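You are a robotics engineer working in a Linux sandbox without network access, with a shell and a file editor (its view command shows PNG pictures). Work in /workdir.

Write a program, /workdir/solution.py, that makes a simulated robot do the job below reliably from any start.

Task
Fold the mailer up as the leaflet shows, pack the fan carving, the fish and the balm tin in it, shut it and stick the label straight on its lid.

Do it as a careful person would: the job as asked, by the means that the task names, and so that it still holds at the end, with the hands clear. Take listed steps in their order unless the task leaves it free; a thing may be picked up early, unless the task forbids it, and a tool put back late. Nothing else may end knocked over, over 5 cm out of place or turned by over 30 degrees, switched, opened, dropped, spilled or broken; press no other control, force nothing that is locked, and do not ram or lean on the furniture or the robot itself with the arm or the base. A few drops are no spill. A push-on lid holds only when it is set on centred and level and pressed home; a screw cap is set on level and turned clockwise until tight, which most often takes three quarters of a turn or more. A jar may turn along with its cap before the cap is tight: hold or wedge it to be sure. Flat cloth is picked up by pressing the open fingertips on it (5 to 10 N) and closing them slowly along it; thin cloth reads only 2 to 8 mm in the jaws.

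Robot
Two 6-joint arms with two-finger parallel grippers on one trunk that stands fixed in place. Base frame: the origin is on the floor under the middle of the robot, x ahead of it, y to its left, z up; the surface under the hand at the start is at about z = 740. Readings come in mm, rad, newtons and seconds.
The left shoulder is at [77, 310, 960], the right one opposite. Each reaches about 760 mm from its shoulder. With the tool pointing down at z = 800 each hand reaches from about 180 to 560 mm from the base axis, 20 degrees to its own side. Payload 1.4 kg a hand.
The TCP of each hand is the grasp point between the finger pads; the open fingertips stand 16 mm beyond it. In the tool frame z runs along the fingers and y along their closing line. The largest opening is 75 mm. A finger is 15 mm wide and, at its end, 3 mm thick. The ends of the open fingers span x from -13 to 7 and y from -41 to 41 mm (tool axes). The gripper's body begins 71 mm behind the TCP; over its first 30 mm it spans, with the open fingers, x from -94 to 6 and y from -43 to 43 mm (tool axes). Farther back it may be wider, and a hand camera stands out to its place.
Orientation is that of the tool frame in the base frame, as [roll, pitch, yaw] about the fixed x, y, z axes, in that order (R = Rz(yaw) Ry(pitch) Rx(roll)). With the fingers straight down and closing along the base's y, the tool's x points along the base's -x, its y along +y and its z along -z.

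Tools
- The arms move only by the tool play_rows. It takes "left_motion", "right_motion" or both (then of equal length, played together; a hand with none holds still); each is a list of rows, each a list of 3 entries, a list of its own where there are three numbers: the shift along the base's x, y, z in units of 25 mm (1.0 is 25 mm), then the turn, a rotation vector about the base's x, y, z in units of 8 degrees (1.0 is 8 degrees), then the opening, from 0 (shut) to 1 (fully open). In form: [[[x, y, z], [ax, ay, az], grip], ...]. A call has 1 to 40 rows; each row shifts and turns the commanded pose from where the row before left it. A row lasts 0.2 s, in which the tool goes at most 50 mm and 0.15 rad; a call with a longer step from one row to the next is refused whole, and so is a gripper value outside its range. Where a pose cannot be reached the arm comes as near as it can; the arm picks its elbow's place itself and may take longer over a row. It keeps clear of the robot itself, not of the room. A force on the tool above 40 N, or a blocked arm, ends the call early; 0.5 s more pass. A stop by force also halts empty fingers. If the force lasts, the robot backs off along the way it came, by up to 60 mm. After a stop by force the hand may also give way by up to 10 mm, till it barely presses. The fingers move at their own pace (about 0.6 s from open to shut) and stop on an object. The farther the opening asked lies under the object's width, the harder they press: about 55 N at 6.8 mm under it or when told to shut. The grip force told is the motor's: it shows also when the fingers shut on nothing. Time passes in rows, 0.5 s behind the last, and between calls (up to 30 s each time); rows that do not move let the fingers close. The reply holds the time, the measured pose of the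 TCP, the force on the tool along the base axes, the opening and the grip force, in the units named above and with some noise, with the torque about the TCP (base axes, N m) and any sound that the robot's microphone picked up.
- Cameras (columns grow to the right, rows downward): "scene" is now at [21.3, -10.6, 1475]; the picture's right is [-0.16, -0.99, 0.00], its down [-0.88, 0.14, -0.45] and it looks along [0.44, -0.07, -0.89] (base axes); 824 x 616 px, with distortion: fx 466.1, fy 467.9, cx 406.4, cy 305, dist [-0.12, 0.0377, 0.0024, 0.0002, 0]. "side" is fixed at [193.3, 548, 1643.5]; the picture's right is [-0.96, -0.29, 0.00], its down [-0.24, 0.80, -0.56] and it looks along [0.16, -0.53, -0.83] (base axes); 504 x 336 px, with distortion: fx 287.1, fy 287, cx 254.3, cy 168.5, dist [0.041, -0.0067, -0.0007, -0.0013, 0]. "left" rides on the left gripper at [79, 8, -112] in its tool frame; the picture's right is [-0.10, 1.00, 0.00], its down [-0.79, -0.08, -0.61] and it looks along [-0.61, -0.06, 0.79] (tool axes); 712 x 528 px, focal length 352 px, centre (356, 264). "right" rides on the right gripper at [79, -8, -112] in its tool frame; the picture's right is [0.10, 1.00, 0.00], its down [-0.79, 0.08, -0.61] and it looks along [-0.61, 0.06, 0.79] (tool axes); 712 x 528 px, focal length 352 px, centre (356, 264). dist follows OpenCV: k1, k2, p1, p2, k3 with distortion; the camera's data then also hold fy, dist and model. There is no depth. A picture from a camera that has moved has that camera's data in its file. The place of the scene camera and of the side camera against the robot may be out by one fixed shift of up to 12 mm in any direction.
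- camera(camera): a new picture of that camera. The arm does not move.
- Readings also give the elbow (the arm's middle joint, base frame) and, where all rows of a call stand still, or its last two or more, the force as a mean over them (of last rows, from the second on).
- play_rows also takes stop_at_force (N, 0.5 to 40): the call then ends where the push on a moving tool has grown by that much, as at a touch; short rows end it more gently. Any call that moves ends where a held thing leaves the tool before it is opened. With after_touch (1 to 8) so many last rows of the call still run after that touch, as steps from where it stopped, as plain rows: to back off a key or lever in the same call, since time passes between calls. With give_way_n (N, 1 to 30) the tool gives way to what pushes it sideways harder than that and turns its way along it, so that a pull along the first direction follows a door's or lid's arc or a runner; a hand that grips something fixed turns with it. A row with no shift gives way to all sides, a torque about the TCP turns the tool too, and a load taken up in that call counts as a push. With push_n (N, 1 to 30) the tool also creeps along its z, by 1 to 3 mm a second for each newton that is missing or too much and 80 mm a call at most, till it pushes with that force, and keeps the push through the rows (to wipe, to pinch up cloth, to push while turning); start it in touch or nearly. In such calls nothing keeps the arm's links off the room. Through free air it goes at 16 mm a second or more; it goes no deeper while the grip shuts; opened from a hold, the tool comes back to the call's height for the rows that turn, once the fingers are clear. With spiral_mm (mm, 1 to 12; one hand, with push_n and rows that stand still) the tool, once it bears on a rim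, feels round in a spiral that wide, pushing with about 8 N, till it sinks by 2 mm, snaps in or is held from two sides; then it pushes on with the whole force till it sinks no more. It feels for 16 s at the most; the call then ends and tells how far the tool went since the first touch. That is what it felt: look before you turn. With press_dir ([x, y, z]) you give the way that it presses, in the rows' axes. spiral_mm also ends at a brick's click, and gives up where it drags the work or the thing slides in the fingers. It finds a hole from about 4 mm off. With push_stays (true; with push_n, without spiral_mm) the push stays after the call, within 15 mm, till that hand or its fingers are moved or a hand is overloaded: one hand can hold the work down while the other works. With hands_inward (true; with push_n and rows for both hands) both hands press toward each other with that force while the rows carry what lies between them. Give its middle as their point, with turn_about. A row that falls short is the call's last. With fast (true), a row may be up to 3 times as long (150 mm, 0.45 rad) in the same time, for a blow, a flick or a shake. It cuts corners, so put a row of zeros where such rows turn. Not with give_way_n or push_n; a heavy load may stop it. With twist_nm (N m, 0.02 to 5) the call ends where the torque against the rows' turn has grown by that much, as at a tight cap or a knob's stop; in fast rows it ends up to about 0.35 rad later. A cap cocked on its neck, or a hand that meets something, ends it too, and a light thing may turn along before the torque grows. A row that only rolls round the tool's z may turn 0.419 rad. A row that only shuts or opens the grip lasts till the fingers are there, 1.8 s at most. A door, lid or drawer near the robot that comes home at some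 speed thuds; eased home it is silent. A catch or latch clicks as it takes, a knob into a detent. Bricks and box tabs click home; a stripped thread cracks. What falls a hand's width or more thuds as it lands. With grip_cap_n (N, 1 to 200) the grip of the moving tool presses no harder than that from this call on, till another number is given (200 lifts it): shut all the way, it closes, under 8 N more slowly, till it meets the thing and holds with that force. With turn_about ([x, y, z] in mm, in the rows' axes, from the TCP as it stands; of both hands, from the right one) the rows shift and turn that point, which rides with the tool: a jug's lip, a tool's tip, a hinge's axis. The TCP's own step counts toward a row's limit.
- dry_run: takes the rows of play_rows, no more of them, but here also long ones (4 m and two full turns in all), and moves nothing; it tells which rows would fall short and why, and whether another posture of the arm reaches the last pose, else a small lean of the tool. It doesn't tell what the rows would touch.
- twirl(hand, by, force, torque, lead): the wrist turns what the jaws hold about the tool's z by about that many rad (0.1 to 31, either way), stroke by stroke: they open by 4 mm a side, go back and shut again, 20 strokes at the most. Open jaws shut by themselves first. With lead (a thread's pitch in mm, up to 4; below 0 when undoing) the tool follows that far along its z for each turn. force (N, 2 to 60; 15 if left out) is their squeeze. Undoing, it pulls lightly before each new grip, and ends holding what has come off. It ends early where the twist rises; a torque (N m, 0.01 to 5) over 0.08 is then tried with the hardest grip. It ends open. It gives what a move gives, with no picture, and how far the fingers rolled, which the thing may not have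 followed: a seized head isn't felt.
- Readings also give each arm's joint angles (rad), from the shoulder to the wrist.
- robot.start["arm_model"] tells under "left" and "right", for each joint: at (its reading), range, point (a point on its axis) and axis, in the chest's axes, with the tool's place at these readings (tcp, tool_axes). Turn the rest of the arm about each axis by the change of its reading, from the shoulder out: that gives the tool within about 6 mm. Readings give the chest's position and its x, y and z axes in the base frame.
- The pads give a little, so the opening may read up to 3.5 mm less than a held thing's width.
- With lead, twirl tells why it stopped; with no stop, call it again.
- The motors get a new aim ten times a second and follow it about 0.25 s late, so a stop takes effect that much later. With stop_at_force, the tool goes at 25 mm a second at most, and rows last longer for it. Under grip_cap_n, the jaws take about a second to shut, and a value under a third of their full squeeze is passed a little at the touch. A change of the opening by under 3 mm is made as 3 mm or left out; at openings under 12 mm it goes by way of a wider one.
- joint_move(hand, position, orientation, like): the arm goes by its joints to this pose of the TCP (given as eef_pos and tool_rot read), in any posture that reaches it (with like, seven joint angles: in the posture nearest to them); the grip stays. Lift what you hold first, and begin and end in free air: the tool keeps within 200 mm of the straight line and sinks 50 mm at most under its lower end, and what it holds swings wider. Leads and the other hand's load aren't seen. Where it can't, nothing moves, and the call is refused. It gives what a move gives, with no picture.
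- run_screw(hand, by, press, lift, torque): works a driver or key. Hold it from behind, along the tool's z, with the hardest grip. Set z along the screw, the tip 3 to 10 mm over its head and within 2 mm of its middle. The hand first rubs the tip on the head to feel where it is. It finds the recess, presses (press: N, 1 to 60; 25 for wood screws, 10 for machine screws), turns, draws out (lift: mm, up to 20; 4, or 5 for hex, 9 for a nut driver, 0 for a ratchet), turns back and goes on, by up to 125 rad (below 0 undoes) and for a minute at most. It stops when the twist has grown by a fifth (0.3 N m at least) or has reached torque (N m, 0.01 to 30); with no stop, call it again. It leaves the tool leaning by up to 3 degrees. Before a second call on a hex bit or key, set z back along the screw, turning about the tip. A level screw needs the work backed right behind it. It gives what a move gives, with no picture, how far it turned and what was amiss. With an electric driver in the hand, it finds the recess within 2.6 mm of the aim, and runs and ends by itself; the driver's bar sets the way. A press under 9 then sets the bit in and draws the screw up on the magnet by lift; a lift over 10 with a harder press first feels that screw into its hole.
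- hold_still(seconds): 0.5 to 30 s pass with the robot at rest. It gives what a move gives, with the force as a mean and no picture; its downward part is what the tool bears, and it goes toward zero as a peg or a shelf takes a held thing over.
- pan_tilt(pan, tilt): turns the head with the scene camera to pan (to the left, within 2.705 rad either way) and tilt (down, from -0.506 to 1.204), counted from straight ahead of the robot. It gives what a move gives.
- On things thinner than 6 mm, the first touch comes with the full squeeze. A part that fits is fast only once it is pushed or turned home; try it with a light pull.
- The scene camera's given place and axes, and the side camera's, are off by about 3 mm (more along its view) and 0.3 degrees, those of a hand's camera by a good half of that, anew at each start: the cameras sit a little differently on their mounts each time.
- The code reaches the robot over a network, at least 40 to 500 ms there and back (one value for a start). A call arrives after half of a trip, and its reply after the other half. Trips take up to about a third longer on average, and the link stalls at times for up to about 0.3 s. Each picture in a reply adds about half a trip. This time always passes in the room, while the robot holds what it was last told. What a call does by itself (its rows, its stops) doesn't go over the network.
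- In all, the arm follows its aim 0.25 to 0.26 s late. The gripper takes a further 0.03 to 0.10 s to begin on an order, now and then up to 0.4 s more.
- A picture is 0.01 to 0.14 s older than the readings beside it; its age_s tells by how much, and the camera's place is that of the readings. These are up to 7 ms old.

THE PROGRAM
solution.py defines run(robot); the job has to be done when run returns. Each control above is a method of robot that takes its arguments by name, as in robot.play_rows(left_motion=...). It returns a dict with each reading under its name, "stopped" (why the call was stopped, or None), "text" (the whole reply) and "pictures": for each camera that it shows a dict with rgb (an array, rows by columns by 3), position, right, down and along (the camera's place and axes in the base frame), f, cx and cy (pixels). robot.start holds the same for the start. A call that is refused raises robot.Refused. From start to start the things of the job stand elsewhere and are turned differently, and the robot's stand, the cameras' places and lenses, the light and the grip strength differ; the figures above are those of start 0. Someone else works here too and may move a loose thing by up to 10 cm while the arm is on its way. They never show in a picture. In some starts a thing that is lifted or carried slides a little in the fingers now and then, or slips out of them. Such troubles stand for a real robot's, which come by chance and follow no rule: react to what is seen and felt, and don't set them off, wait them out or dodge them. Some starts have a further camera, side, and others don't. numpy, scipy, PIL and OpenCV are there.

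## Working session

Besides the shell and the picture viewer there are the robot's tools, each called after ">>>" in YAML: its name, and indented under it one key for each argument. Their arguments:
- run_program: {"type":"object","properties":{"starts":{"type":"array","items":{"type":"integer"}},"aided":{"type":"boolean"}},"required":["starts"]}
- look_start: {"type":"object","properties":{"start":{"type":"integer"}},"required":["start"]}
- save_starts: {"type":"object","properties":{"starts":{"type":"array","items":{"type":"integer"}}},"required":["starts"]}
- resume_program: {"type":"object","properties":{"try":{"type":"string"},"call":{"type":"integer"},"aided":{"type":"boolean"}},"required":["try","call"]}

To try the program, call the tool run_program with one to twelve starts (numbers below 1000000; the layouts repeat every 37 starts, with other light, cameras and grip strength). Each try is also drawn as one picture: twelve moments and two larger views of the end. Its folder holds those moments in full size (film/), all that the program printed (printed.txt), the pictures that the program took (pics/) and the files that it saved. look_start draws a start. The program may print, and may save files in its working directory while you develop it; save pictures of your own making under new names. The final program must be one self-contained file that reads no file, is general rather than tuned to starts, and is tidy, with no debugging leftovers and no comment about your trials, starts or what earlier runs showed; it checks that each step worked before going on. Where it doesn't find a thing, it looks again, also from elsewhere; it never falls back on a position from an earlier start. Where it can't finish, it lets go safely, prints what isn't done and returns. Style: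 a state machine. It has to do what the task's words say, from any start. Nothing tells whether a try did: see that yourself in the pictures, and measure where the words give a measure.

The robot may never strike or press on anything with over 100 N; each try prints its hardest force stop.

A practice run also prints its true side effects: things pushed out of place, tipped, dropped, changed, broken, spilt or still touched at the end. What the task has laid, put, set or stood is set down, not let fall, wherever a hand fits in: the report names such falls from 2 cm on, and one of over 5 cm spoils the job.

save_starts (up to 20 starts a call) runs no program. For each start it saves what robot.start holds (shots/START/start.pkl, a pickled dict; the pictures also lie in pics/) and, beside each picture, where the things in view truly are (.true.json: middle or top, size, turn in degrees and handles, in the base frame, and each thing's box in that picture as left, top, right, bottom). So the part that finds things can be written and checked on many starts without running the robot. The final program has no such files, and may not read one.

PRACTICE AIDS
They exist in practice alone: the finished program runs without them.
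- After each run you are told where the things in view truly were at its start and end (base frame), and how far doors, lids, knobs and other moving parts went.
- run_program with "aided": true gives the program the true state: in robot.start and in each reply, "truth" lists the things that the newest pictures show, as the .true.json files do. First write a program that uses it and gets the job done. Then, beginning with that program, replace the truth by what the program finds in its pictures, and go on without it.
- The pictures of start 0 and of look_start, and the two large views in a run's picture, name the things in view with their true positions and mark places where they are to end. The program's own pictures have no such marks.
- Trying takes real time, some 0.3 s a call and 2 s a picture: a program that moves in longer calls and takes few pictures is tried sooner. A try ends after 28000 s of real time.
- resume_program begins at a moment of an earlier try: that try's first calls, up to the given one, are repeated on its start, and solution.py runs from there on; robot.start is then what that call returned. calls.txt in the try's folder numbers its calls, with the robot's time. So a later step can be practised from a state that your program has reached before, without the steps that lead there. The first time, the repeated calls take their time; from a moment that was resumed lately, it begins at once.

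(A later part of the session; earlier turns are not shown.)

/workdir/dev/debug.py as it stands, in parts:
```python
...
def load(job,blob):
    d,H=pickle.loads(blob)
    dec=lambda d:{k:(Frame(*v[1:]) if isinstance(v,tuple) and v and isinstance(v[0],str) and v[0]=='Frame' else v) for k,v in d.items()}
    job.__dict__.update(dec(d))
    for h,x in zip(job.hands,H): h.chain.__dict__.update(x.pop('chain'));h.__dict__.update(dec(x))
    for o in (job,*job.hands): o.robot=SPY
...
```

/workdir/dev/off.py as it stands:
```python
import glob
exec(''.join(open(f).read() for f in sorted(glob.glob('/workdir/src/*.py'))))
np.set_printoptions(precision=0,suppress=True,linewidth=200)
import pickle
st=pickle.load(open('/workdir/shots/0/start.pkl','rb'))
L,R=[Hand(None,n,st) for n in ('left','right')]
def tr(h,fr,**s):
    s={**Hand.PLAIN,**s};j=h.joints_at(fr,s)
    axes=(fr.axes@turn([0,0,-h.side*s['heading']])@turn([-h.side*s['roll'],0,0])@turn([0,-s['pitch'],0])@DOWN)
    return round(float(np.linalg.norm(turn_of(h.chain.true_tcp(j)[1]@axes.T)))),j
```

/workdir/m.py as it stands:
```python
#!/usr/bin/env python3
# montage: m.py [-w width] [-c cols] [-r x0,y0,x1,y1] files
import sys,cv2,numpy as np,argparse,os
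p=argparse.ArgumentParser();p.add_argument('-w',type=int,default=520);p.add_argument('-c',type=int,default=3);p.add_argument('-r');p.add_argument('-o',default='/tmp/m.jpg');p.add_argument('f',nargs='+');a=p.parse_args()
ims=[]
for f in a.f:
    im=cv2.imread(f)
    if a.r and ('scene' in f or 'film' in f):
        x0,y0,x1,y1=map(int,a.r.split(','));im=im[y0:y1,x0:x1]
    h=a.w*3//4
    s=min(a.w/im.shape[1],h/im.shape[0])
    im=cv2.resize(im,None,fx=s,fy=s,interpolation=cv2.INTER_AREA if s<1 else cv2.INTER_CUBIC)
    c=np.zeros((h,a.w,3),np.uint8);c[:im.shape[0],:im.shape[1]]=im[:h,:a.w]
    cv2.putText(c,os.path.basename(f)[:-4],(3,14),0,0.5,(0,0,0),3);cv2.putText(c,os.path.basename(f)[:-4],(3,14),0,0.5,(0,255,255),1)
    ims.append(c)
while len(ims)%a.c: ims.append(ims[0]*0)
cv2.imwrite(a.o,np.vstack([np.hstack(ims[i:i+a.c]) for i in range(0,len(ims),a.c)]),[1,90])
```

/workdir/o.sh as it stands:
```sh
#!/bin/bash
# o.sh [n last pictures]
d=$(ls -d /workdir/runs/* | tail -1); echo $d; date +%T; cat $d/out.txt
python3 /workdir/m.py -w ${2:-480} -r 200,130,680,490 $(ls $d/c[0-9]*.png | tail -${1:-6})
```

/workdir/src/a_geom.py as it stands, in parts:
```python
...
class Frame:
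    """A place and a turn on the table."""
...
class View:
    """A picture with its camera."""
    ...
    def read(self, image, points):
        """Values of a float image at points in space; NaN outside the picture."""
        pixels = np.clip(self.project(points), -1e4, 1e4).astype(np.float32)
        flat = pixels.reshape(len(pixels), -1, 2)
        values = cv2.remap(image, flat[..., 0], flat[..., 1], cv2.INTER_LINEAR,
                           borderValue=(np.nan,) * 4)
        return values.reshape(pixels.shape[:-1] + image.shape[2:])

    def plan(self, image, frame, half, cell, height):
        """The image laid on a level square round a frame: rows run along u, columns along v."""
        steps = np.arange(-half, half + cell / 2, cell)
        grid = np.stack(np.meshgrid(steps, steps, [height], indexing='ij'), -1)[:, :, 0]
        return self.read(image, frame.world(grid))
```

```bash
cd /workdir; ./o.sh 6 450
```

```text
/workdir/runs/068_start28
13:40:25
565  l t603 at [ 18.  -17.9  73.3] miss [-2.   2.1 -1.2] F [-3.6  3.6 15.7] p1 gap 7.4 | [352.0, -34.0, 741.0] -90.0 0 B=91 F=89 Lw=92 L=91 Rw=103 T=88
    label {'centre': [356.0, -53.0, 821.0], 'yaw': -90.0, 'tilt': 2, 'foot_top_z': [813.0, 828.0]}
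== saved 565 held t603
567  r t604 at [-30.2  18.7  83.1] miss [ 0.8 -1.3 -0.9] F [ 0.   0.7 -3. ] p60 gap 14.1 | [352.0, -34.0, 741.0] -90.0 0 B=91 F=89 Lw=92 L=91 Rw=103 T=88
    label {'centre': [356.0, -53.0, 819.0], 'yaw': -90.0, 'tilt': 2, 'foot_top_z': [813.0, 825.0]}
568 pic right B=91 F=89 Lw=92 L=91 Rw=103 T=88
570  r t606 at [-37.   18.4  83.2] miss [ 1.  -1.6 -0.8] F [ 0.  -0.9 -3.3] p55 gap 14.1 | [352.0, -34.0, 741.0] -90.0 0 B=91 F=89 Lw=92 L=91 Rw=103 T=88
    label {'centre': [355.0, -53.0, 818.0], 'yaw': -90.0, 'tilt': 2, 'foot_top_z': [813.0, 822.0]}
571 pic right B=91 F=89 Lw=92 L=91 Rw=103 T=88
573  r t608 at [-45.8  19.4  82.1] miss [ 0.2 -0.6 -1.9] F [ 1.1  0.8 -2.3] p55 gap 14.1 | [352.0, -34.0, 741.0] -90.0 0 B=91 F=89 Lw=92 L=92 Rw=103 T=88
    label {'centre': [355.0, -53.0, 815.0], 'yaw': -90.0, 'tilt': 2, 'foot_top_z': [813.0, 816.0]}
574 pic right B=91 F=89 Lw=92 L=92 Rw=103
576  r t610 at [-54.4  19.9  82.9] miss [-0.4 -0.1 -2.1] F [ 1.3 -0.6 -2.8] p55 gap 14.1 | [352.0, -34.0, 741.0] -90.0 0 B=91 F=89 Lw=92 L=92 Rw=103
    label {'centre': [355.0, -53.0, 815.0], 'yaw': -90.0, 'tilt': 2, 'foot_top_z': [813.0, 816.0]}
577 pic right B=91 F=89 Lw=92 L=92 Rw=103
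579  r t611 at [-63.1  17.8  85. ] miss [ 0.9 -2.2 -1. ] F [ 1.1  0.4 -2.8] p55 gap 14.1 | [352.0, -34.0, 741.0] -90.0 0 B=91 F=89 Lw=92 L=92 Rw=103
    label {'centre': [355.0, -53.0, 815.0], 'yaw': -90.0, 'tilt': 2, 'foot_top_z': [813.0, 816.0]}
580 pic right B=91 F=89 Lw=92 L=92 Rw=103
582  r t613 at [-74.2  17.6  86.8] miss [ 0.8 -2.4 -1.2] F [ 0.8  1.2 -3.4] p55 gap 14.1 | [352.0, -34.0, 741.0] -90.0 0 B=91 F=89 Lw=92 L=92 Rw=103
    label {'centre': [355.0, -53.0, 815.0], 'yaw': -90.0, 'tilt': 2, 'foot_top_z': [813.0, 816.0]}
583 pic right B=91 F=89 Lw=92 L=92 Rw=103 T=88
== saved 583 x t613
```

View /tmp/m.jpg

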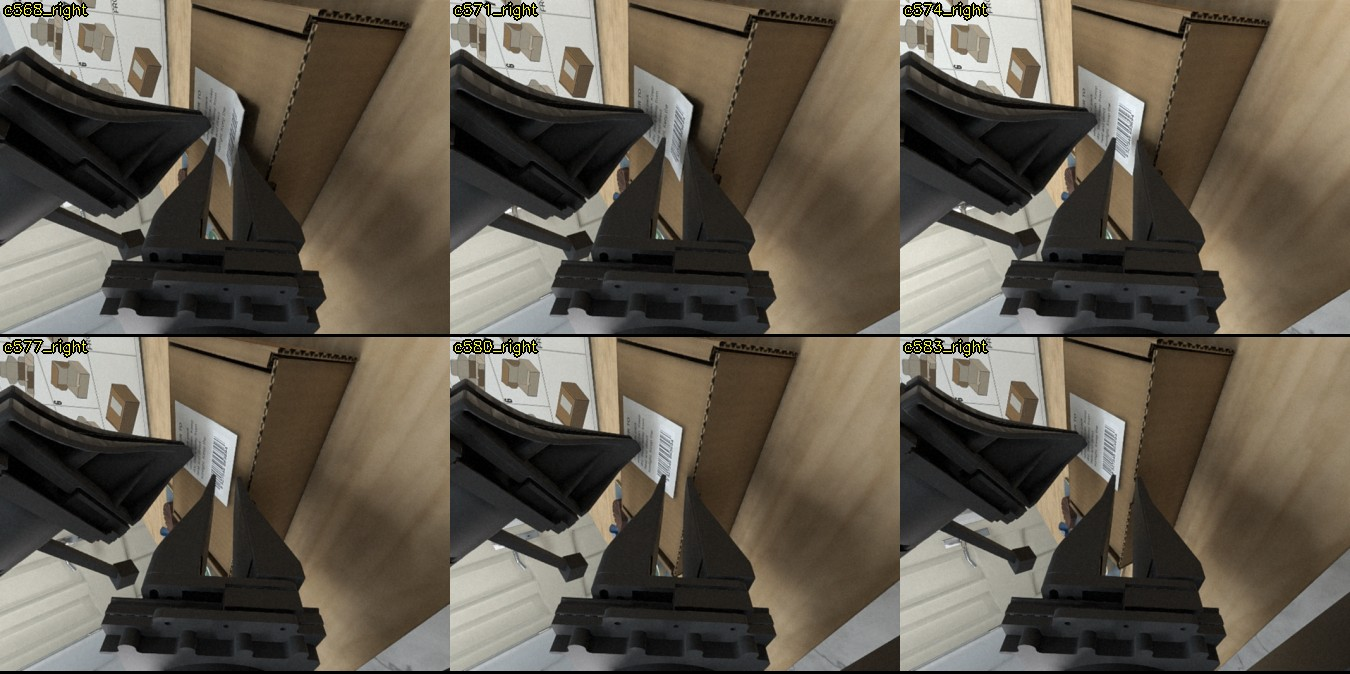

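```bash
cd /workdir; cat src/c_flat.py; python3 - <<'E'
exec(open('/workdir/dev/off.py').read())
import json
ims=[]
for i in range(37):
    T=json.load(open(f'/workdir/shots/{i}/truth.json'));s=pickle.load(open(f'/workdir/shots/{i}/start.pkl','rb'));v=View(s['pictures']['scene'])
    a=v.plan(v.rgb.astype(np.float32),Frame(*T['fish']['centre'][:2]),140,1.5,25)[::-1,::-1][:,33:-33]
    b=v.plan(v.rgb.astype(np.float32),Frame(*T['label']['centre'][:2]),140,1.5,75)[::-1,::-1][:,48:-48]
    ims.append(np.nan_to_num(np.hstack([a,b])))
while len(ims)%8: ims.append(ims[0]*0)
cv2.imwrite('/tmp/m.jpg',np.vstack([np.hstack(ims[i:i+8]) for i in range(0,40,8)])[...,::-1],[1,92])
E
```

```text
# ---------------------------------------------------------------- the flat blank

OUTLINE = [(322, 0), (322, 63), (319.3, 73), (312, 80.3), (302, 83), (255, 83), (255, 88),
           (247.3, 88), (225, 150.8), (187.5, 150.8), (165, 135), (149, 118), (140.3, 103),
           (137, 88.5), (133, 95), (129.5, 129.5), (116, 152.5), (63, 152.5), (63, 173), (59, 173),
           (56.5, 250), (-56.5, 250), (-59, 173), (-63, 173), (-63, 152.5), (-116, 152.5),
           (-129.5, 129.5), (-132, 96), (-134.5, 96), (-134.5, 12)]
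CREASES = [((61.5, 0), (61.5, 92)), ((-61.5, 0), (-61.5, 92)), ((134.6, 0), (134.6, 84)),
           ((254.4, 0), (254.4, 80)), ((-15, 98.2), (15, 98.2)), ((68, 95), (128, 95)),
           ((-68, 95), (-128, 95)), ((142, 87.3), (244, 87.3))]


def blank_marks(spacing=12):
    """Points on the blank's outline and creases, their normals, and which are creases."""
    marks = []
    for crease, lines in enumerate((zip(OUTLINE, OUTLINE[1:]), CREASES)):
        for start, end in np.array(list(lines), float):
            along = unit(end - start)
            count = int(np.linalg.norm(end - start) / spacing + 0.3)
            for index in range(count):
                u, v = start + (end - start) * (index + 0.5) / count
                if not (v > 249 and 16 < abs(u) < 49):
                    marks += [(u, v * side, CARD, along[1], -along[0] * side, 0, crease)
                              for side in (1, -1)]
    marks = np.array(marks)
    return marks[:, :3], marks[:, 3:6], marks[:, 6] > 0


MARKS, NORMALS, IS_CREASE = blank_marks()


def search_blank(view, near, reach, swing, cell=2.0, blur=1.2):
    """The frame, within reach and swing of another, where the blank's outline fits best."""
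    rim, span = int(350 / cell), int(reach / cell)
    plan = cv2.GaussianBlur(view.plan(view.shade, near, (rim + span) * cell, cell, CARD), (0, 0), blur)
    slope = np.nan_to_num(np.stack(np.gradient(plan)))
    slope /= np.hypot(*slope) + 0.02
    best = -np.inf, None
    for yaw in np.arange(-swing, swing + 0.1, 1.0):
        axes = turn([0, 0, yaw])
        cells = np.rint(MARKS[~IS_CREASE] @ axes.T / cell).astype(int) + rim
        score = np.zeros((2 * span + 1,) * 2, np.float32)
        for (row, column, _), (du, dv, _) in zip(cells, (NORMALS[~IS_CREASE] @ axes.T).tolist()):
            patch = slope[:, row:row + 2 * span + 1, column:column + 2 * span + 1]
            score += du * patch[0] + dv * patch[1]
        if score.max() > best[0]:
            row, column = np.unravel_index(score.argmax(), score.shape)
            best = score.max(), near.moved((row - span) * cell, (column - span) * cell, yaw)
    return best[1]


def match_marks(view, frame, reach):
    """Marks of the blank found within reach: their places, their pixels, their normals there."""
    points, normals = frame.world(MARKS), NORMALS @ frame.axes.T
    alongs = np.cross([0, 0, 1], normals)
    sight = view.place - points
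    rim_seen = np.maximum((sight * normals).sum(1) / sight[:, 2] * CARD, 0)
    window, across = np.arange(-6, 6.1, 0.5), np.arange(-reach - 6, reach + 6.1, 0.5)
    strips = (points[:, None, None] + across[:, None, None] * normals[:, None, None]
              + np.linspace(-5, 5, 9)[:, None] * alongs[:, None, None])
    profiles = view.read(view.shade, strips).mean(2)
    pixels = view.project(points)
    crossing = unit(view.project(points + alongs) - pixels)[:, ::-1] * [1, -1]
    scale = np.abs(((view.project(points + normals) - pixels) * crossing).sum(1))
    usable = np.isfinite(profiles).all(1) & (sight @ view.axes[:, 2] < -20) & (scale > 0.33)
    found, shifts = [], []
    for index in np.flatnonzero(usable):
        blur = 1.27 / scale[index]
        if IS_CREASE[index]:
            model = -0.12 * np.exp(-window**2 / (8 + blur**2))
        else:
            model = 0.5 * erf((window - rim_seen[index]) / blur) - 0.4 * erf(window / blur)
        model -= model.mean()
        cuts = np.lib.stride_tricks.sliding_window_view(profiles[index], len(window))
        cuts = cuts - cuts.mean(1, keepdims=True)
        fit = cuts @ unit(model) / np.sqrt((cuts**2).sum(1) + 0.1 * model @ model)
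        top = fit.argmax()
        if fit[top] > 0.55 and 0 < top < len(fit) - 1:
            before, peak, after = fit[top - 1:top + 2]
            found.append(index)
            shifts.append((top + 0.5 * (before - after) / (before - 2 * peak + after)) / 2 - reach)
    seen = points[found] + normals[found] * np.array(shifts)[:, None]
    return points[found], view.project(seen), crossing[found]


def mark_errors(view, matches):
    points, pixels, crossing = matches
    return ((view.project(points) - pixels) * crossing).sum(1)


def settle_view(view, frame, reaches, looseness):
    """Move a view's camera until it sees the blank at the frame; give the marks that agree."""
    place, axes, change = view.place, view.axes, np.zeros(6)

    def errors(change, matches):
        shift, spin = np.split(change * looseness, 2)
        view.place = frame.origin + shift + turn([0, 0, spin[2]]) @ (place - frame.origin)
        view.axes = turn(spin) @ axes
        return np.r_[mark_errors(view, matches), change * 0.5]

    for reach in reaches:
        matches = match_marks(view, frame, reach)
        for loss, scale in ('soft_l1', 0.5), ('cauchy', reach / 6):
            change = least_squares(errors, change, loss=loss, f_scale=scale, args=(matches,)).x
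        agree = np.abs(errors(change, matches)[:-6]) < 1
    return [part[agree] for part in matches]


def carry_view(view, seen, true):
    """Move a view's camera along the table so that what it saw at one frame lies at another."""
    view.place, view.axes = true.world(seen.local(view.place)), true.axes @ seen.axes.T @ view.axes


def hide_shut_fingers(view, side):
    outline = np.array([(354, 203), (375, 245), (455, 345), (460, 385), (522, 385), (522, 528),
                        (150, 528), (150, 398), (240, 398), (255, 325), (335, 245)])
    outline = (outline - (356, 264)) * (-side, 1) * view.lens[0, 0] / 352 + view.lens[:2, 2]
    mask = cv2.fillPoly(np.zeros(view.shade.shape, np.uint8), [outline.astype(np.int32)], 1)
    view.shade[cv2.dilate(mask, np.ones((17, 17))) > 0] = np.nan


def fit_arm(hand, sightings):
    """Set the arm's joint offsets and base shift so that its camera's sightings agree."""
    chain = hand.chain

    def errors(values):
        chain.offsets, chain.shift = values[:6], values[6:]
        misses = [values / [3, 3, 3, 5, 5, 6, 15, 15, 10]]
        for view, place, axes in sightings:
            hand.place_view(view)
            ahead = [0, 0, 170]
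            misses += [view.place + view.axes @ ahead - place - axes @ ahead,
                       3 * turn_of(view.axes @ axes.T)]
        return np.concatenate(misses)

    result = least_squares(errors, np.r_[chain.offsets, chain.shift], loss='soft_l1')
    return np.linalg.norm(errors(result.x)[9:].reshape(-1, 6), axis=1)
[ WARN:0@1.207] global loadsave.cpp:1063 imwrite_ Unsupported depth image for selected encoder is fallbacked to CV_8U.
```

View /tmp/m.jpg

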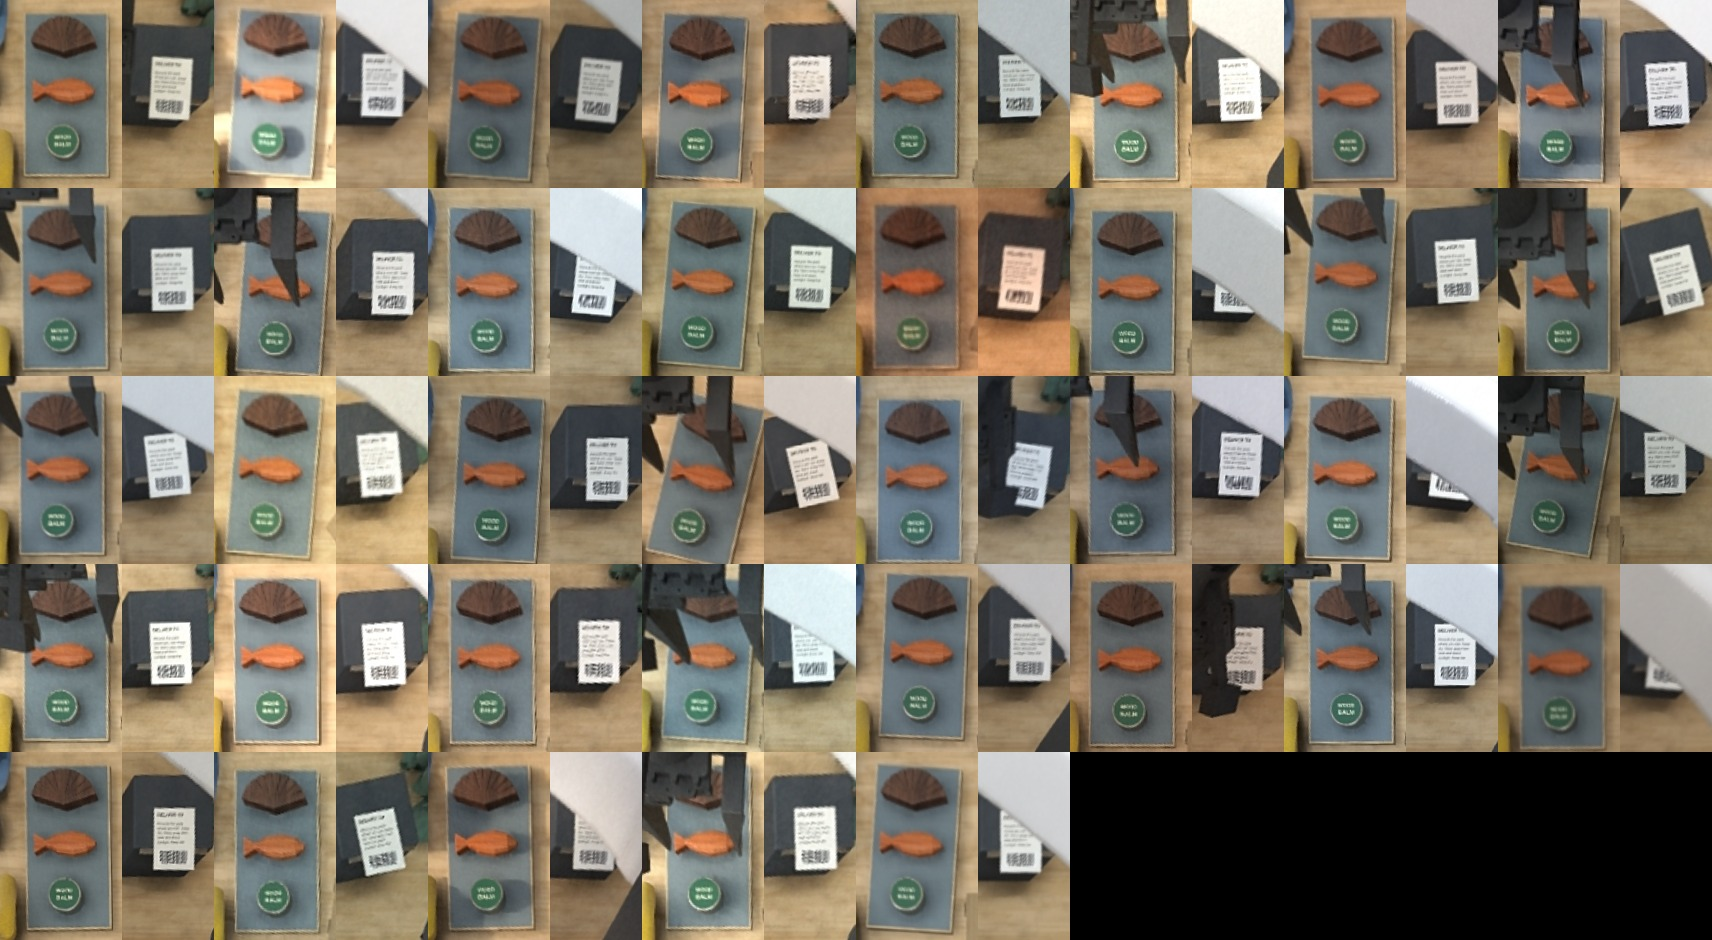

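```bash
cd /workdir; ls; ls src dev; wc -l src/*.py dev/*.py; cat mk.py; cat o.sh
```

```text
dev
m.py
mk.py
o.sh
old
pics
runs
shots
solution.py
src
start0
tool_sheet.py
dev:
bot1.py
bot2.py
cam.py
debug.py
e1.py
e2.py
e3.py
flat.py
kin.py
lib0.py
off.py
p1.py
reach.py
replay.py
tipforce.py
x1.py
x2.py
x3.py
x4.py
x5.py
x6.py
x7.py
x8.py

src:
a_geom.py
b_arm.py
c_flat.py
d_box.py
f_moves.py
g_lid.py
h_job.py
  101 src/a_geom.py
  236 src/b_arm.py
  139 src/c_flat.py
   38 src/d_box.py
  169 src/f_moves.py
  106 src/g_lid.py
   70 src/h_job.py
   54 dev/bot1.py
  105 dev/bot2.py
   20 dev/cam.py
  136 dev/debug.py
   26 dev/e1.py
   22 dev/e2.py
   28 dev/e3.py
   59 dev/flat.py
   40 dev/kin.py
   39 dev/lib0.py
   10 dev/off.py
   48 dev/p1.py
   15 dev/reach.py
   14 dev/replay.py
   17 dev/tipforce.py
   25 dev/x1.py
   30 dev/x2.py
   22 dev/x3.py
   24 dev/x4.py
   25 dev/x5.py
   28 dev/x6.py
    7 dev/x7.py
   21 dev/x8.py
 1674 total
#!/usr/bin/env python3
# mk.py experiment [run call]
import sys,glob
s=''.join(open(f).read() for f in sorted(glob.glob('/workdir/src/*.py')))+open('/workdir/dev/debug.py').read()
if len(sys.argv)>2:
    f=glob.glob(f'/workdir/runs/{int(sys.argv[2]):03d}_start{(sys.argv[4:] or [chr(42)])[0]}/state_{sys.argv[3]}.pkl')[0];print(f)
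    s+=f"RESUME_N={sys.argv[3]};RESUME={open(f,'rb').read()!r}\n"
    import json;n=int(f.split('start')[1].split('/')[0])%37
    tj=json.load(open(glob.glob(f'/workdir/shots/{n}/pics/*scene.true.json')[0]));tj=tj if isinstance(tj,list) else tj['things']
    s+=f"THINGS={ {t['name']:t for t in tj if not t['name'].startswith('mailer')}!r}\n"
else: s+='RESUME_N=0;RESUME=None;THINGS={}\n'
s+=open(f'/workdir/dev/{sys.argv[1]}.py').read()
compile(s,'s','exec');open('/workdir/solution.py','w').write(s)
#!/bin/bash
# o.sh [n last pictures]
d=$(ls -d /workdir/runs/* | tail -1); echo $d; date +%T; cat $d/out.txt
python3 /workdir/m.py -w ${2:-480} -r 200,130,680,490 $(ls $d/c[0-9]*.png | tail -${1:-6})
```

```bash
cd /workdir; cat src/a_geom.py src/b_arm.py
```

```text
"""Fold a roll-end mailer, pack three goods in it, shut it and label it.

Lengths are in mm, angles in degrees, forces in newtons. Heights count from the table top.
The mailer's frame has its origin in the middle of its floor, u toward the lid, v to the left.
"""
import re

import cv2
import numpy as np
from scipy.optimize import least_squares
from scipy.spatial.transform import Rotation
from scipy.special import erf

TABLE = 740.0
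CARD = 2.8


class Failed(Exception):
    """A step did not have its effect."""


# ---------------------------------------------------------------- geometry

def turn(vector):
    """Rotation matrix of a rotation vector in degrees."""
    return cv2.Rodrigues(np.radians(np.asarray(vector, float)))[0]


def turn_of(matrix):
    """Rotation vector in degrees of a rotation matrix."""
    return np.degrees(Rotation.from_matrix(matrix).as_rotvec())


def sin(angle):
    return np.sin(np.radians(angle))


def cos(angle):
    return np.cos(np.radians(angle))


def unit(vectors):
    return vectors / (np.linalg.norm(vectors, axis=-1, keepdims=True) + 1e-12)


class Frame:
    """A place and a turn on the table."""

    def __init__(self, x=0.0, y=0.0, yaw=0.0):
        self.x, self.y, self.yaw = x, y, yaw
        self.origin = np.array([x, y, TABLE])
        self.axes = turn([0, 0, yaw])

    def world(self, points):
        return np.asarray(points, float) @ self.axes.T + self.origin

    def local(self, points):
        return (np.asarray(points, float) - self.origin) @ self.axes

    def moved(self, du, dv, dyaw):
        return Frame(*self.world([du, dv, 0])[:2], self.yaw + dyaw)


class View:
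    """A picture with its camera."""

    def __init__(self, picture):
        self.rgb = picture['rgb']
        self.place = np.array(picture['position'], float)
        left, _, right = np.linalg.svd(np.c_[picture['right'], picture['down'], picture['along']])
        self.axes = left @ right
        self.lens = np.array([[picture['f'], 0, picture['cx']],
                              [0, picture.get('fy', picture['f']), picture['cy']], [0, 0, 1.0]])
        self.dist = np.array(picture.get('dist', np.zeros(5)), float)
        self.shade = np.log(self.rgb[..., :2].astype(np.float32).mean(2) + 8)

    def project(self, points):
        seen = (np.asarray(points, float) - self.place) @ self.axes
        depth = np.maximum(seen[..., 2], 1e-3)
        x, y = seen[..., 0] / depth, seen[..., 1] / depth
        k1, k2, p1, p2, k3 = self.dist
        r = np.minimum(x * x + y * y, 4)
        radial = 1 + r * (k1 + r * (k2 + r * k3))
        bent = np.stack([x * radial + 2 * p1 * x * y + p2 * (r + 2 * x * x),
                         y * radial + p1 * (r + 2 * y * y) + 2 * p2 * x * y], -1)
        return bent * self.lens[[0, 1], [0, 1]] + self.lens[:2, 2]

    def read(self, image, points):
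        """Values of a float image at points in space; NaN outside the picture."""
        pixels = np.clip(self.project(points), -1e4, 1e4).astype(np.float32)
        flat = pixels.reshape(len(pixels), -1, 2)
        values = cv2.remap(image, flat[..., 0], flat[..., 1], cv2.INTER_LINEAR,
                           borderValue=(np.nan,) * 4)
        return values.reshape(pixels.shape[:-1] + image.shape[2:])

    def plan(self, image, frame, half, cell, height):
        """The image laid on a level square round a frame: rows run along u, columns along v."""
        steps = np.arange(-half, half + cell / 2, cell)
        grid = np.stack(np.meshgrid(steps, steps, [height], indexing='ij'), -1)[:, :, 0]
        return self.read(image, frame.world(grid))


# ---------------------------------------------------------------- arms

DOWN = np.diag([-1.0, 1, -1])
FLANGE = np.array([[0, 0, 1.0], [0, 1, 0], [-1, 0, 0]])
WRIST_TO_TCP = np.array([166.3, 0, -44])
FINGERTIP = np.array([-2, 0, 16.0])
FINGERTIP_HALF_WIDTH = 7.5
LOWEST = np.array([-147, -88, -88, -88, -88, -118.0])
HIGHEST = np.array([147, 118, 85, 88, 88, 118.0])
STRETCHED = -55
FRICTION_LAG = np.array([0.06, 0.2, 0.18, 0.55, 0.52, 0.55])
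ROWS_LATE = np.array([0, 0, 0, 0.45, 0.45, 0.45])
STIFFNESS = np.radians([350, 350, 400, 30, 22, 20]) * 1000
WIDEST = 75.0
INNER, MIDDLE, OUTER = 1, 0, -1


class Chain:
    """Kinematics of one arm, with the joint offsets and the base shift that its readings lack."""

    def __init__(self, side):
        self.base = np.array([60, 300.0 * side, 960])
        self.offsets, self.shift, self.tip = np.zeros(6), np.zeros(3), FINGERTIP.copy()

    def links(self, joints):
        """Joint places, joint axes, TCP and tool axes as the robot reckons them."""
        place, axes, places, spins = self.base, np.eye(3), [], []
        reaches = (0, 0, 0), (20, 0, 0), (0, 0, 264), (245, 0, 60), (74, 0, 0), (0, 0, 0)
        for reach, axis, angle in zip(reaches, (2, 1, 1, 1, 2, 0), joints):
            place = place + axes @ reach
            places.append(place)
            spins.append(axes[:, axis])
            axes = axes @ turn(np.eye(3)[axis] * angle)
        return np.array(places), np.array(spins), place + axes @ WRIST_TO_TCP, axes @ FLANGE

    def solve(self, tcp, axes):
        """Joint angles for a TCP pose as the robot reckons it."""
        last = axes @ FLANGE.T
        wrist = tcp - last @ WRIST_TO_TCP - self.base
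        swing = np.arctan2(wrist[1], wrist[0])
        m = turn([0, 0, -np.degrees(swing)]) @ last
        dip = (np.arctan2(-m[2, 0], m[0, 0]) + 2) % (2 * np.pi) - 2
        out, up = np.hypot(*wrist[:2]) - 20 - 74 * np.cos(dip), wrist[2] + 74 * np.sin(dip)
        upper, fore = 264, np.hypot(245, 60)
        bend = np.arccos(np.clip((out**2 + up**2 - upper**2 - fore**2) / (2 * upper * fore), -1, 1))
        shoulder = np.arctan2(out, up) - np.arctan2(fore * np.sin(bend), upper + fore * np.cos(bend))
        elbow = bend - np.arctan2(245, 60)
        return np.degrees([swing, shoulder, elbow, dip - shoulder - elbow,
                           np.arcsin(np.clip(m[1, 0], -1, 1)), np.arctan2(-m[1, 2], m[1, 1])])

    def true_tcp(self, joints):
        tcp, axes = self.links(joints + self.offsets)[2:]
        return tcp + self.shift, axes

    def joints_for(self, tip, axes):
        return self.solve(tip - axes @ self.tip - self.shift, axes) - self.offsets

    def give(self, joints, force):
        """How far the soft joints yield when the fingertips push with a force."""
        places, spins, tcp, axes = self.links(joints)
        return np.cross(spins, tcp + axes @ self.tip - places) @ force / STIFFNESS


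def room(joints):
    """Degrees left to the nearest joint limit or to the stretched elbow."""
    return min((joints - LOWEST).min(), (HIGHEST - joints).min(), joints[2] + 70)


class Hand:
    """One arm, moved by stances. A stance is given in a frame, alike for both hands:

    u, w, z  the working point; w counts toward the hand's own side
    finger   which point that is: the INNER or OUTER finger's tip, or the MIDDLE between them
    heading  turn from +u toward the other hand's side
    roll     lean of the fingers toward the inner finger
    pitch    lean of the fingers toward the heading
    gap      opening
    push     force (u, w, z) that the working point is to exert
    """

    KEYS = 'u', 'w', 'z', 'finger', 'heading', 'roll', 'pitch', 'gap', 'push'
    PLAIN = dict(finger=MIDDLE, heading=0, roll=0, pitch=0, gap=0, push=np.zeros(3))

    def __init__(self, robot, name, reply):
        self.robot, self.name = robot, name
        self.side = 1 if name == 'left' else -1
        self.mirror = np.array([1, self.side, 1])
        self.chain = Chain(self.side)
        self.frame, self.stance, self.parked, self.other, self.clicks = Frame(), None, False, None, 0
        self.take(reply)
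        self.rest_here()
        self.asked_gap, self.asked_force = min(self.gap, WIDEST), np.zeros(3)

    def take(self, reply):
        """Note the readings of a reply."""
        self.reply = reply
        self.tcp = np.array(reply[self.name + '_eef_pos'], float)
        self.axes = Rotation.from_euler('xyz', reply[self.name + '_tool_rot']).as_matrix()
        self.joints = self.chain.solve(self.tcp, self.axes)
        self.gap = reply[self.name + '_finger_gap']
        self.force = np.array(reply[self.name + '_wrist_force'], float)

    def rest_here(self):
        self.command, self.wanted, self.lead = (self.tcp, self.axes), self.joints, np.zeros(6)

    def to_finger(self, axes, finger, gap):
        """From the middle of the fingertips to the working point, at the height of its lower corner."""
        return axes[:, 1] * -self.side * finger * gap / 2 - [0, 0, FINGERTIP_HALF_WIDTH * abs(axes[2, 0])]

    def joints_at(self, frame, stance):
        """Joints for a stance; the tool leans away from it where a joint would meet its limit."""
        axes = (frame.axes @ turn([0, 0, -self.side * stance['heading']])
                @ turn([-self.side * stance['roll'], 0, 0]) @ turn([0, -stance['pitch'], 0]) @ DOWN)
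        point = frame.world(self.mirror * [stance['u'], stance['w'], stance['z']])
        low, high = LOWEST + 3 - np.minimum(self.chain.offsets, 0), HIGHEST - 3 - np.maximum(self.chain.offsets, 0)
        for _ in range(80):
            joints = self.chain.joints_for(point - self.to_finger(axes, stance['finger'], stance['gap']), axes)
            excess = (joints - np.clip(joints, low, high))[3:]
            excess[0] += np.clip(0.2 * (STRETCHED - joints[2]), 0, 2)
            if np.abs(excess).max() < 0.05:
                break
            axes = turn(-0.7 * excess @ self.chain.links(joints)[1][3:]) @ axes
        return joints

    def step(self, frame, stance):
        return self.joints_at(frame, stance), stance['gap'], frame.axes @ (self.mirror * stance['push'])

    def where(self):
        """Where the working point has got to, as (u, w, z)."""
        tcp, axes = self.chain.true_tcp(self.joints)
        point = tcp + axes @ self.chain.tip + self.to_finger(axes, self.stance['finger'], self.gap)
        return self.frame.local(point) * self.mirror

    def miss(self):
        return self.where() - [self.stance[key] for key in 'uwz']

    def rows(self, steps):
        """Rows for (joints, gap, force) steps, leading the joints by their friction, lateness and give."""
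        for (joints, self.asked_gap, self.asked_force), (coming, _, _) in zip(steps, steps[1:] + steps[-1:]):
            self.lead = np.clip(self.lead + 8 * (joints - self.wanted), -FRICTION_LAG, FRICTION_LAG)
            self.wanted, self.parked = joints, False
            led = joints + self.lead + ROWS_LATE * (coming - joints) + self.chain.give(joints, self.asked_force)
            old, self.command = self.command, self.chain.links(np.clip(led, LOWEST + 0.5, HIGHEST - 0.5))[2:]
            shift, spin = self.command[0] - old[0], turn_of(self.command[1] @ old[1].T)
            parts = int(max(np.linalg.norm(shift) / 49, np.linalg.norm(spin) / 8.4)) + 1
            grip = float(np.clip(self.asked_gap / WIDEST, 0, 1))
            yield from [[list(shift / parts / 25), list(spin / parts / 8), grip]] * parts

    def play(self, steps, other_steps=(), **options):
        """Run steps, with as many of the other hand if given."""
        hands = self, self.other
        while steps:
            before = [(hand.command, hand.wanted, hand.lead, hand.asked_gap, hand.asked_force) for hand in hands]
            motion = {hand.name + '_motion': list(hand.rows(own[:30]))
                      for hand, own in zip(hands, (steps, other_steps)) if own}
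            trial = self.robot.dry_run(**motion)['text']
            if 'short by' in trial:
                for hand, state in zip(hands, before):
                    hand.command, hand.wanted, hand.lead, hand.asked_gap, hand.asked_force = state
                raise Failed('a move is out of reach: ' + trial)
            reply = self.robot.play_rows(**motion, **options)
            self.clicks += (reply.get('heard') or '').count('click')
            stop, standing = reply['stopped'], (self.other.wanted, self.other.asked_gap, self.other.asked_force)
            for hand in hands:
                hand.take(reply)
                if stop:
                    hand.rest_here()
            if not stop:
                steps, other_steps = steps[30:], other_steps[30:]
            elif 'left the tool' in stop and not any(hand.laden and hand.name + ' hand' in stop for hand in hands):
                done = min(int(re.search(r'row (\d+)', stop)[1]), len(steps) - 1)
                steps, other_steps = steps[done:], (other_steps or [standing] * len(steps))[done:]
            else:
                raise Failed(stop)

    @property
    def laden(self):
        return self.asked_gap == 0

    def sweep(self, changes, speed=25, settle=0, **options):
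        """Go straight from stance to stance, each given by what changes; speed in mm a row."""
        steps, old = [], self.stance
        for change in changes:
            new = {**old, **change}
            way = np.linalg.norm([new[key] - old[key] for key in 'uwz'])
            swing = np.linalg.norm([new[key] - old[key] for key in ('heading', 'roll', 'pitch')])
            jaws = abs(new['gap'] * new['finger'] - old['gap'] * old['finger'])
            count = int(np.ceil(max(max(way, 3 * swing) / change.get('speed', speed), swing / 7, jaws / 12, 1)))
            for share in np.arange(1, count + 1) / count:
                stance = {key: np.multiply(old[key], 1 - share) + np.multiply(new[key], share)
                          for key in self.KEYS}
                steps.append(self.step(self.frame, stance))
            old = new
        self.play(steps + steps[-1:] * settle, **options)
        self.stance = {key: old[key] for key in self.KEYS}

    def go(self, speed=25, settle=0, **change):
        self.sweep([change], speed, settle)

    def fly(self, frame, **stance):
        """Go by the joints, through free air, to a stance in a frame."""
        stance = {**self.PLAIN, **stance}
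        start, way = self.wanted, self.joints_at(frame, stance) - self.wanted
        count = int(np.abs(way * [1.6, 1.6, 1.6, 1, 1, 1]).max() / 7) + 1
        shares = np.r_[np.arange(1, count), count - 0.3, count] / count
        self.play([(start + way * share, stance['gap'], np.zeros(3)) for share in shares])
        self.frame, self.stance = frame, stance

    def carry(self, frame, both=False, speed=12):
        """Keep the stance, or those of both hands, while its frame moves to another place."""
        old, new = [np.array([each.x, each.y, each.yaw]) for each in (self.frame, frame)]
        count = int(np.linalg.norm((new - old) * [1, 1, 3]) / speed) + 1
        frames = [Frame(*(old + (new - old) * share)) for share in np.arange(1, count + 1) / count]
        hands = (self, self.other)[:1 + both]
        self.play(*[[hand.step(each, hand.stance) for each in frames] for hand in hands])
        for hand in hands:
            hand.frame = frame

    def park(self):
        if not self.parked:
            self.fly(Frame(), u=300, w=450, z=180, heading=-20, gap=self.asked_gap)
            self.parked = True

    def look(self):
        """A picture of the hand's camera, placed where it truly is."""
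        view = View(self.robot.camera(camera=self.name)['pictures'][self.name])
        view.mount = self.axes.T @ (view.place - self.tcp), self.axes.T @ view.axes
        view.joints = self.joints
        self.place_view(view)
        return view

    def place_view(self, view):
        tcp, axes = self.chain.true_tcp(view.joints)
        view.place, view.axes = tcp + axes @ view.mount[0], axes @ view.mount[1]
```

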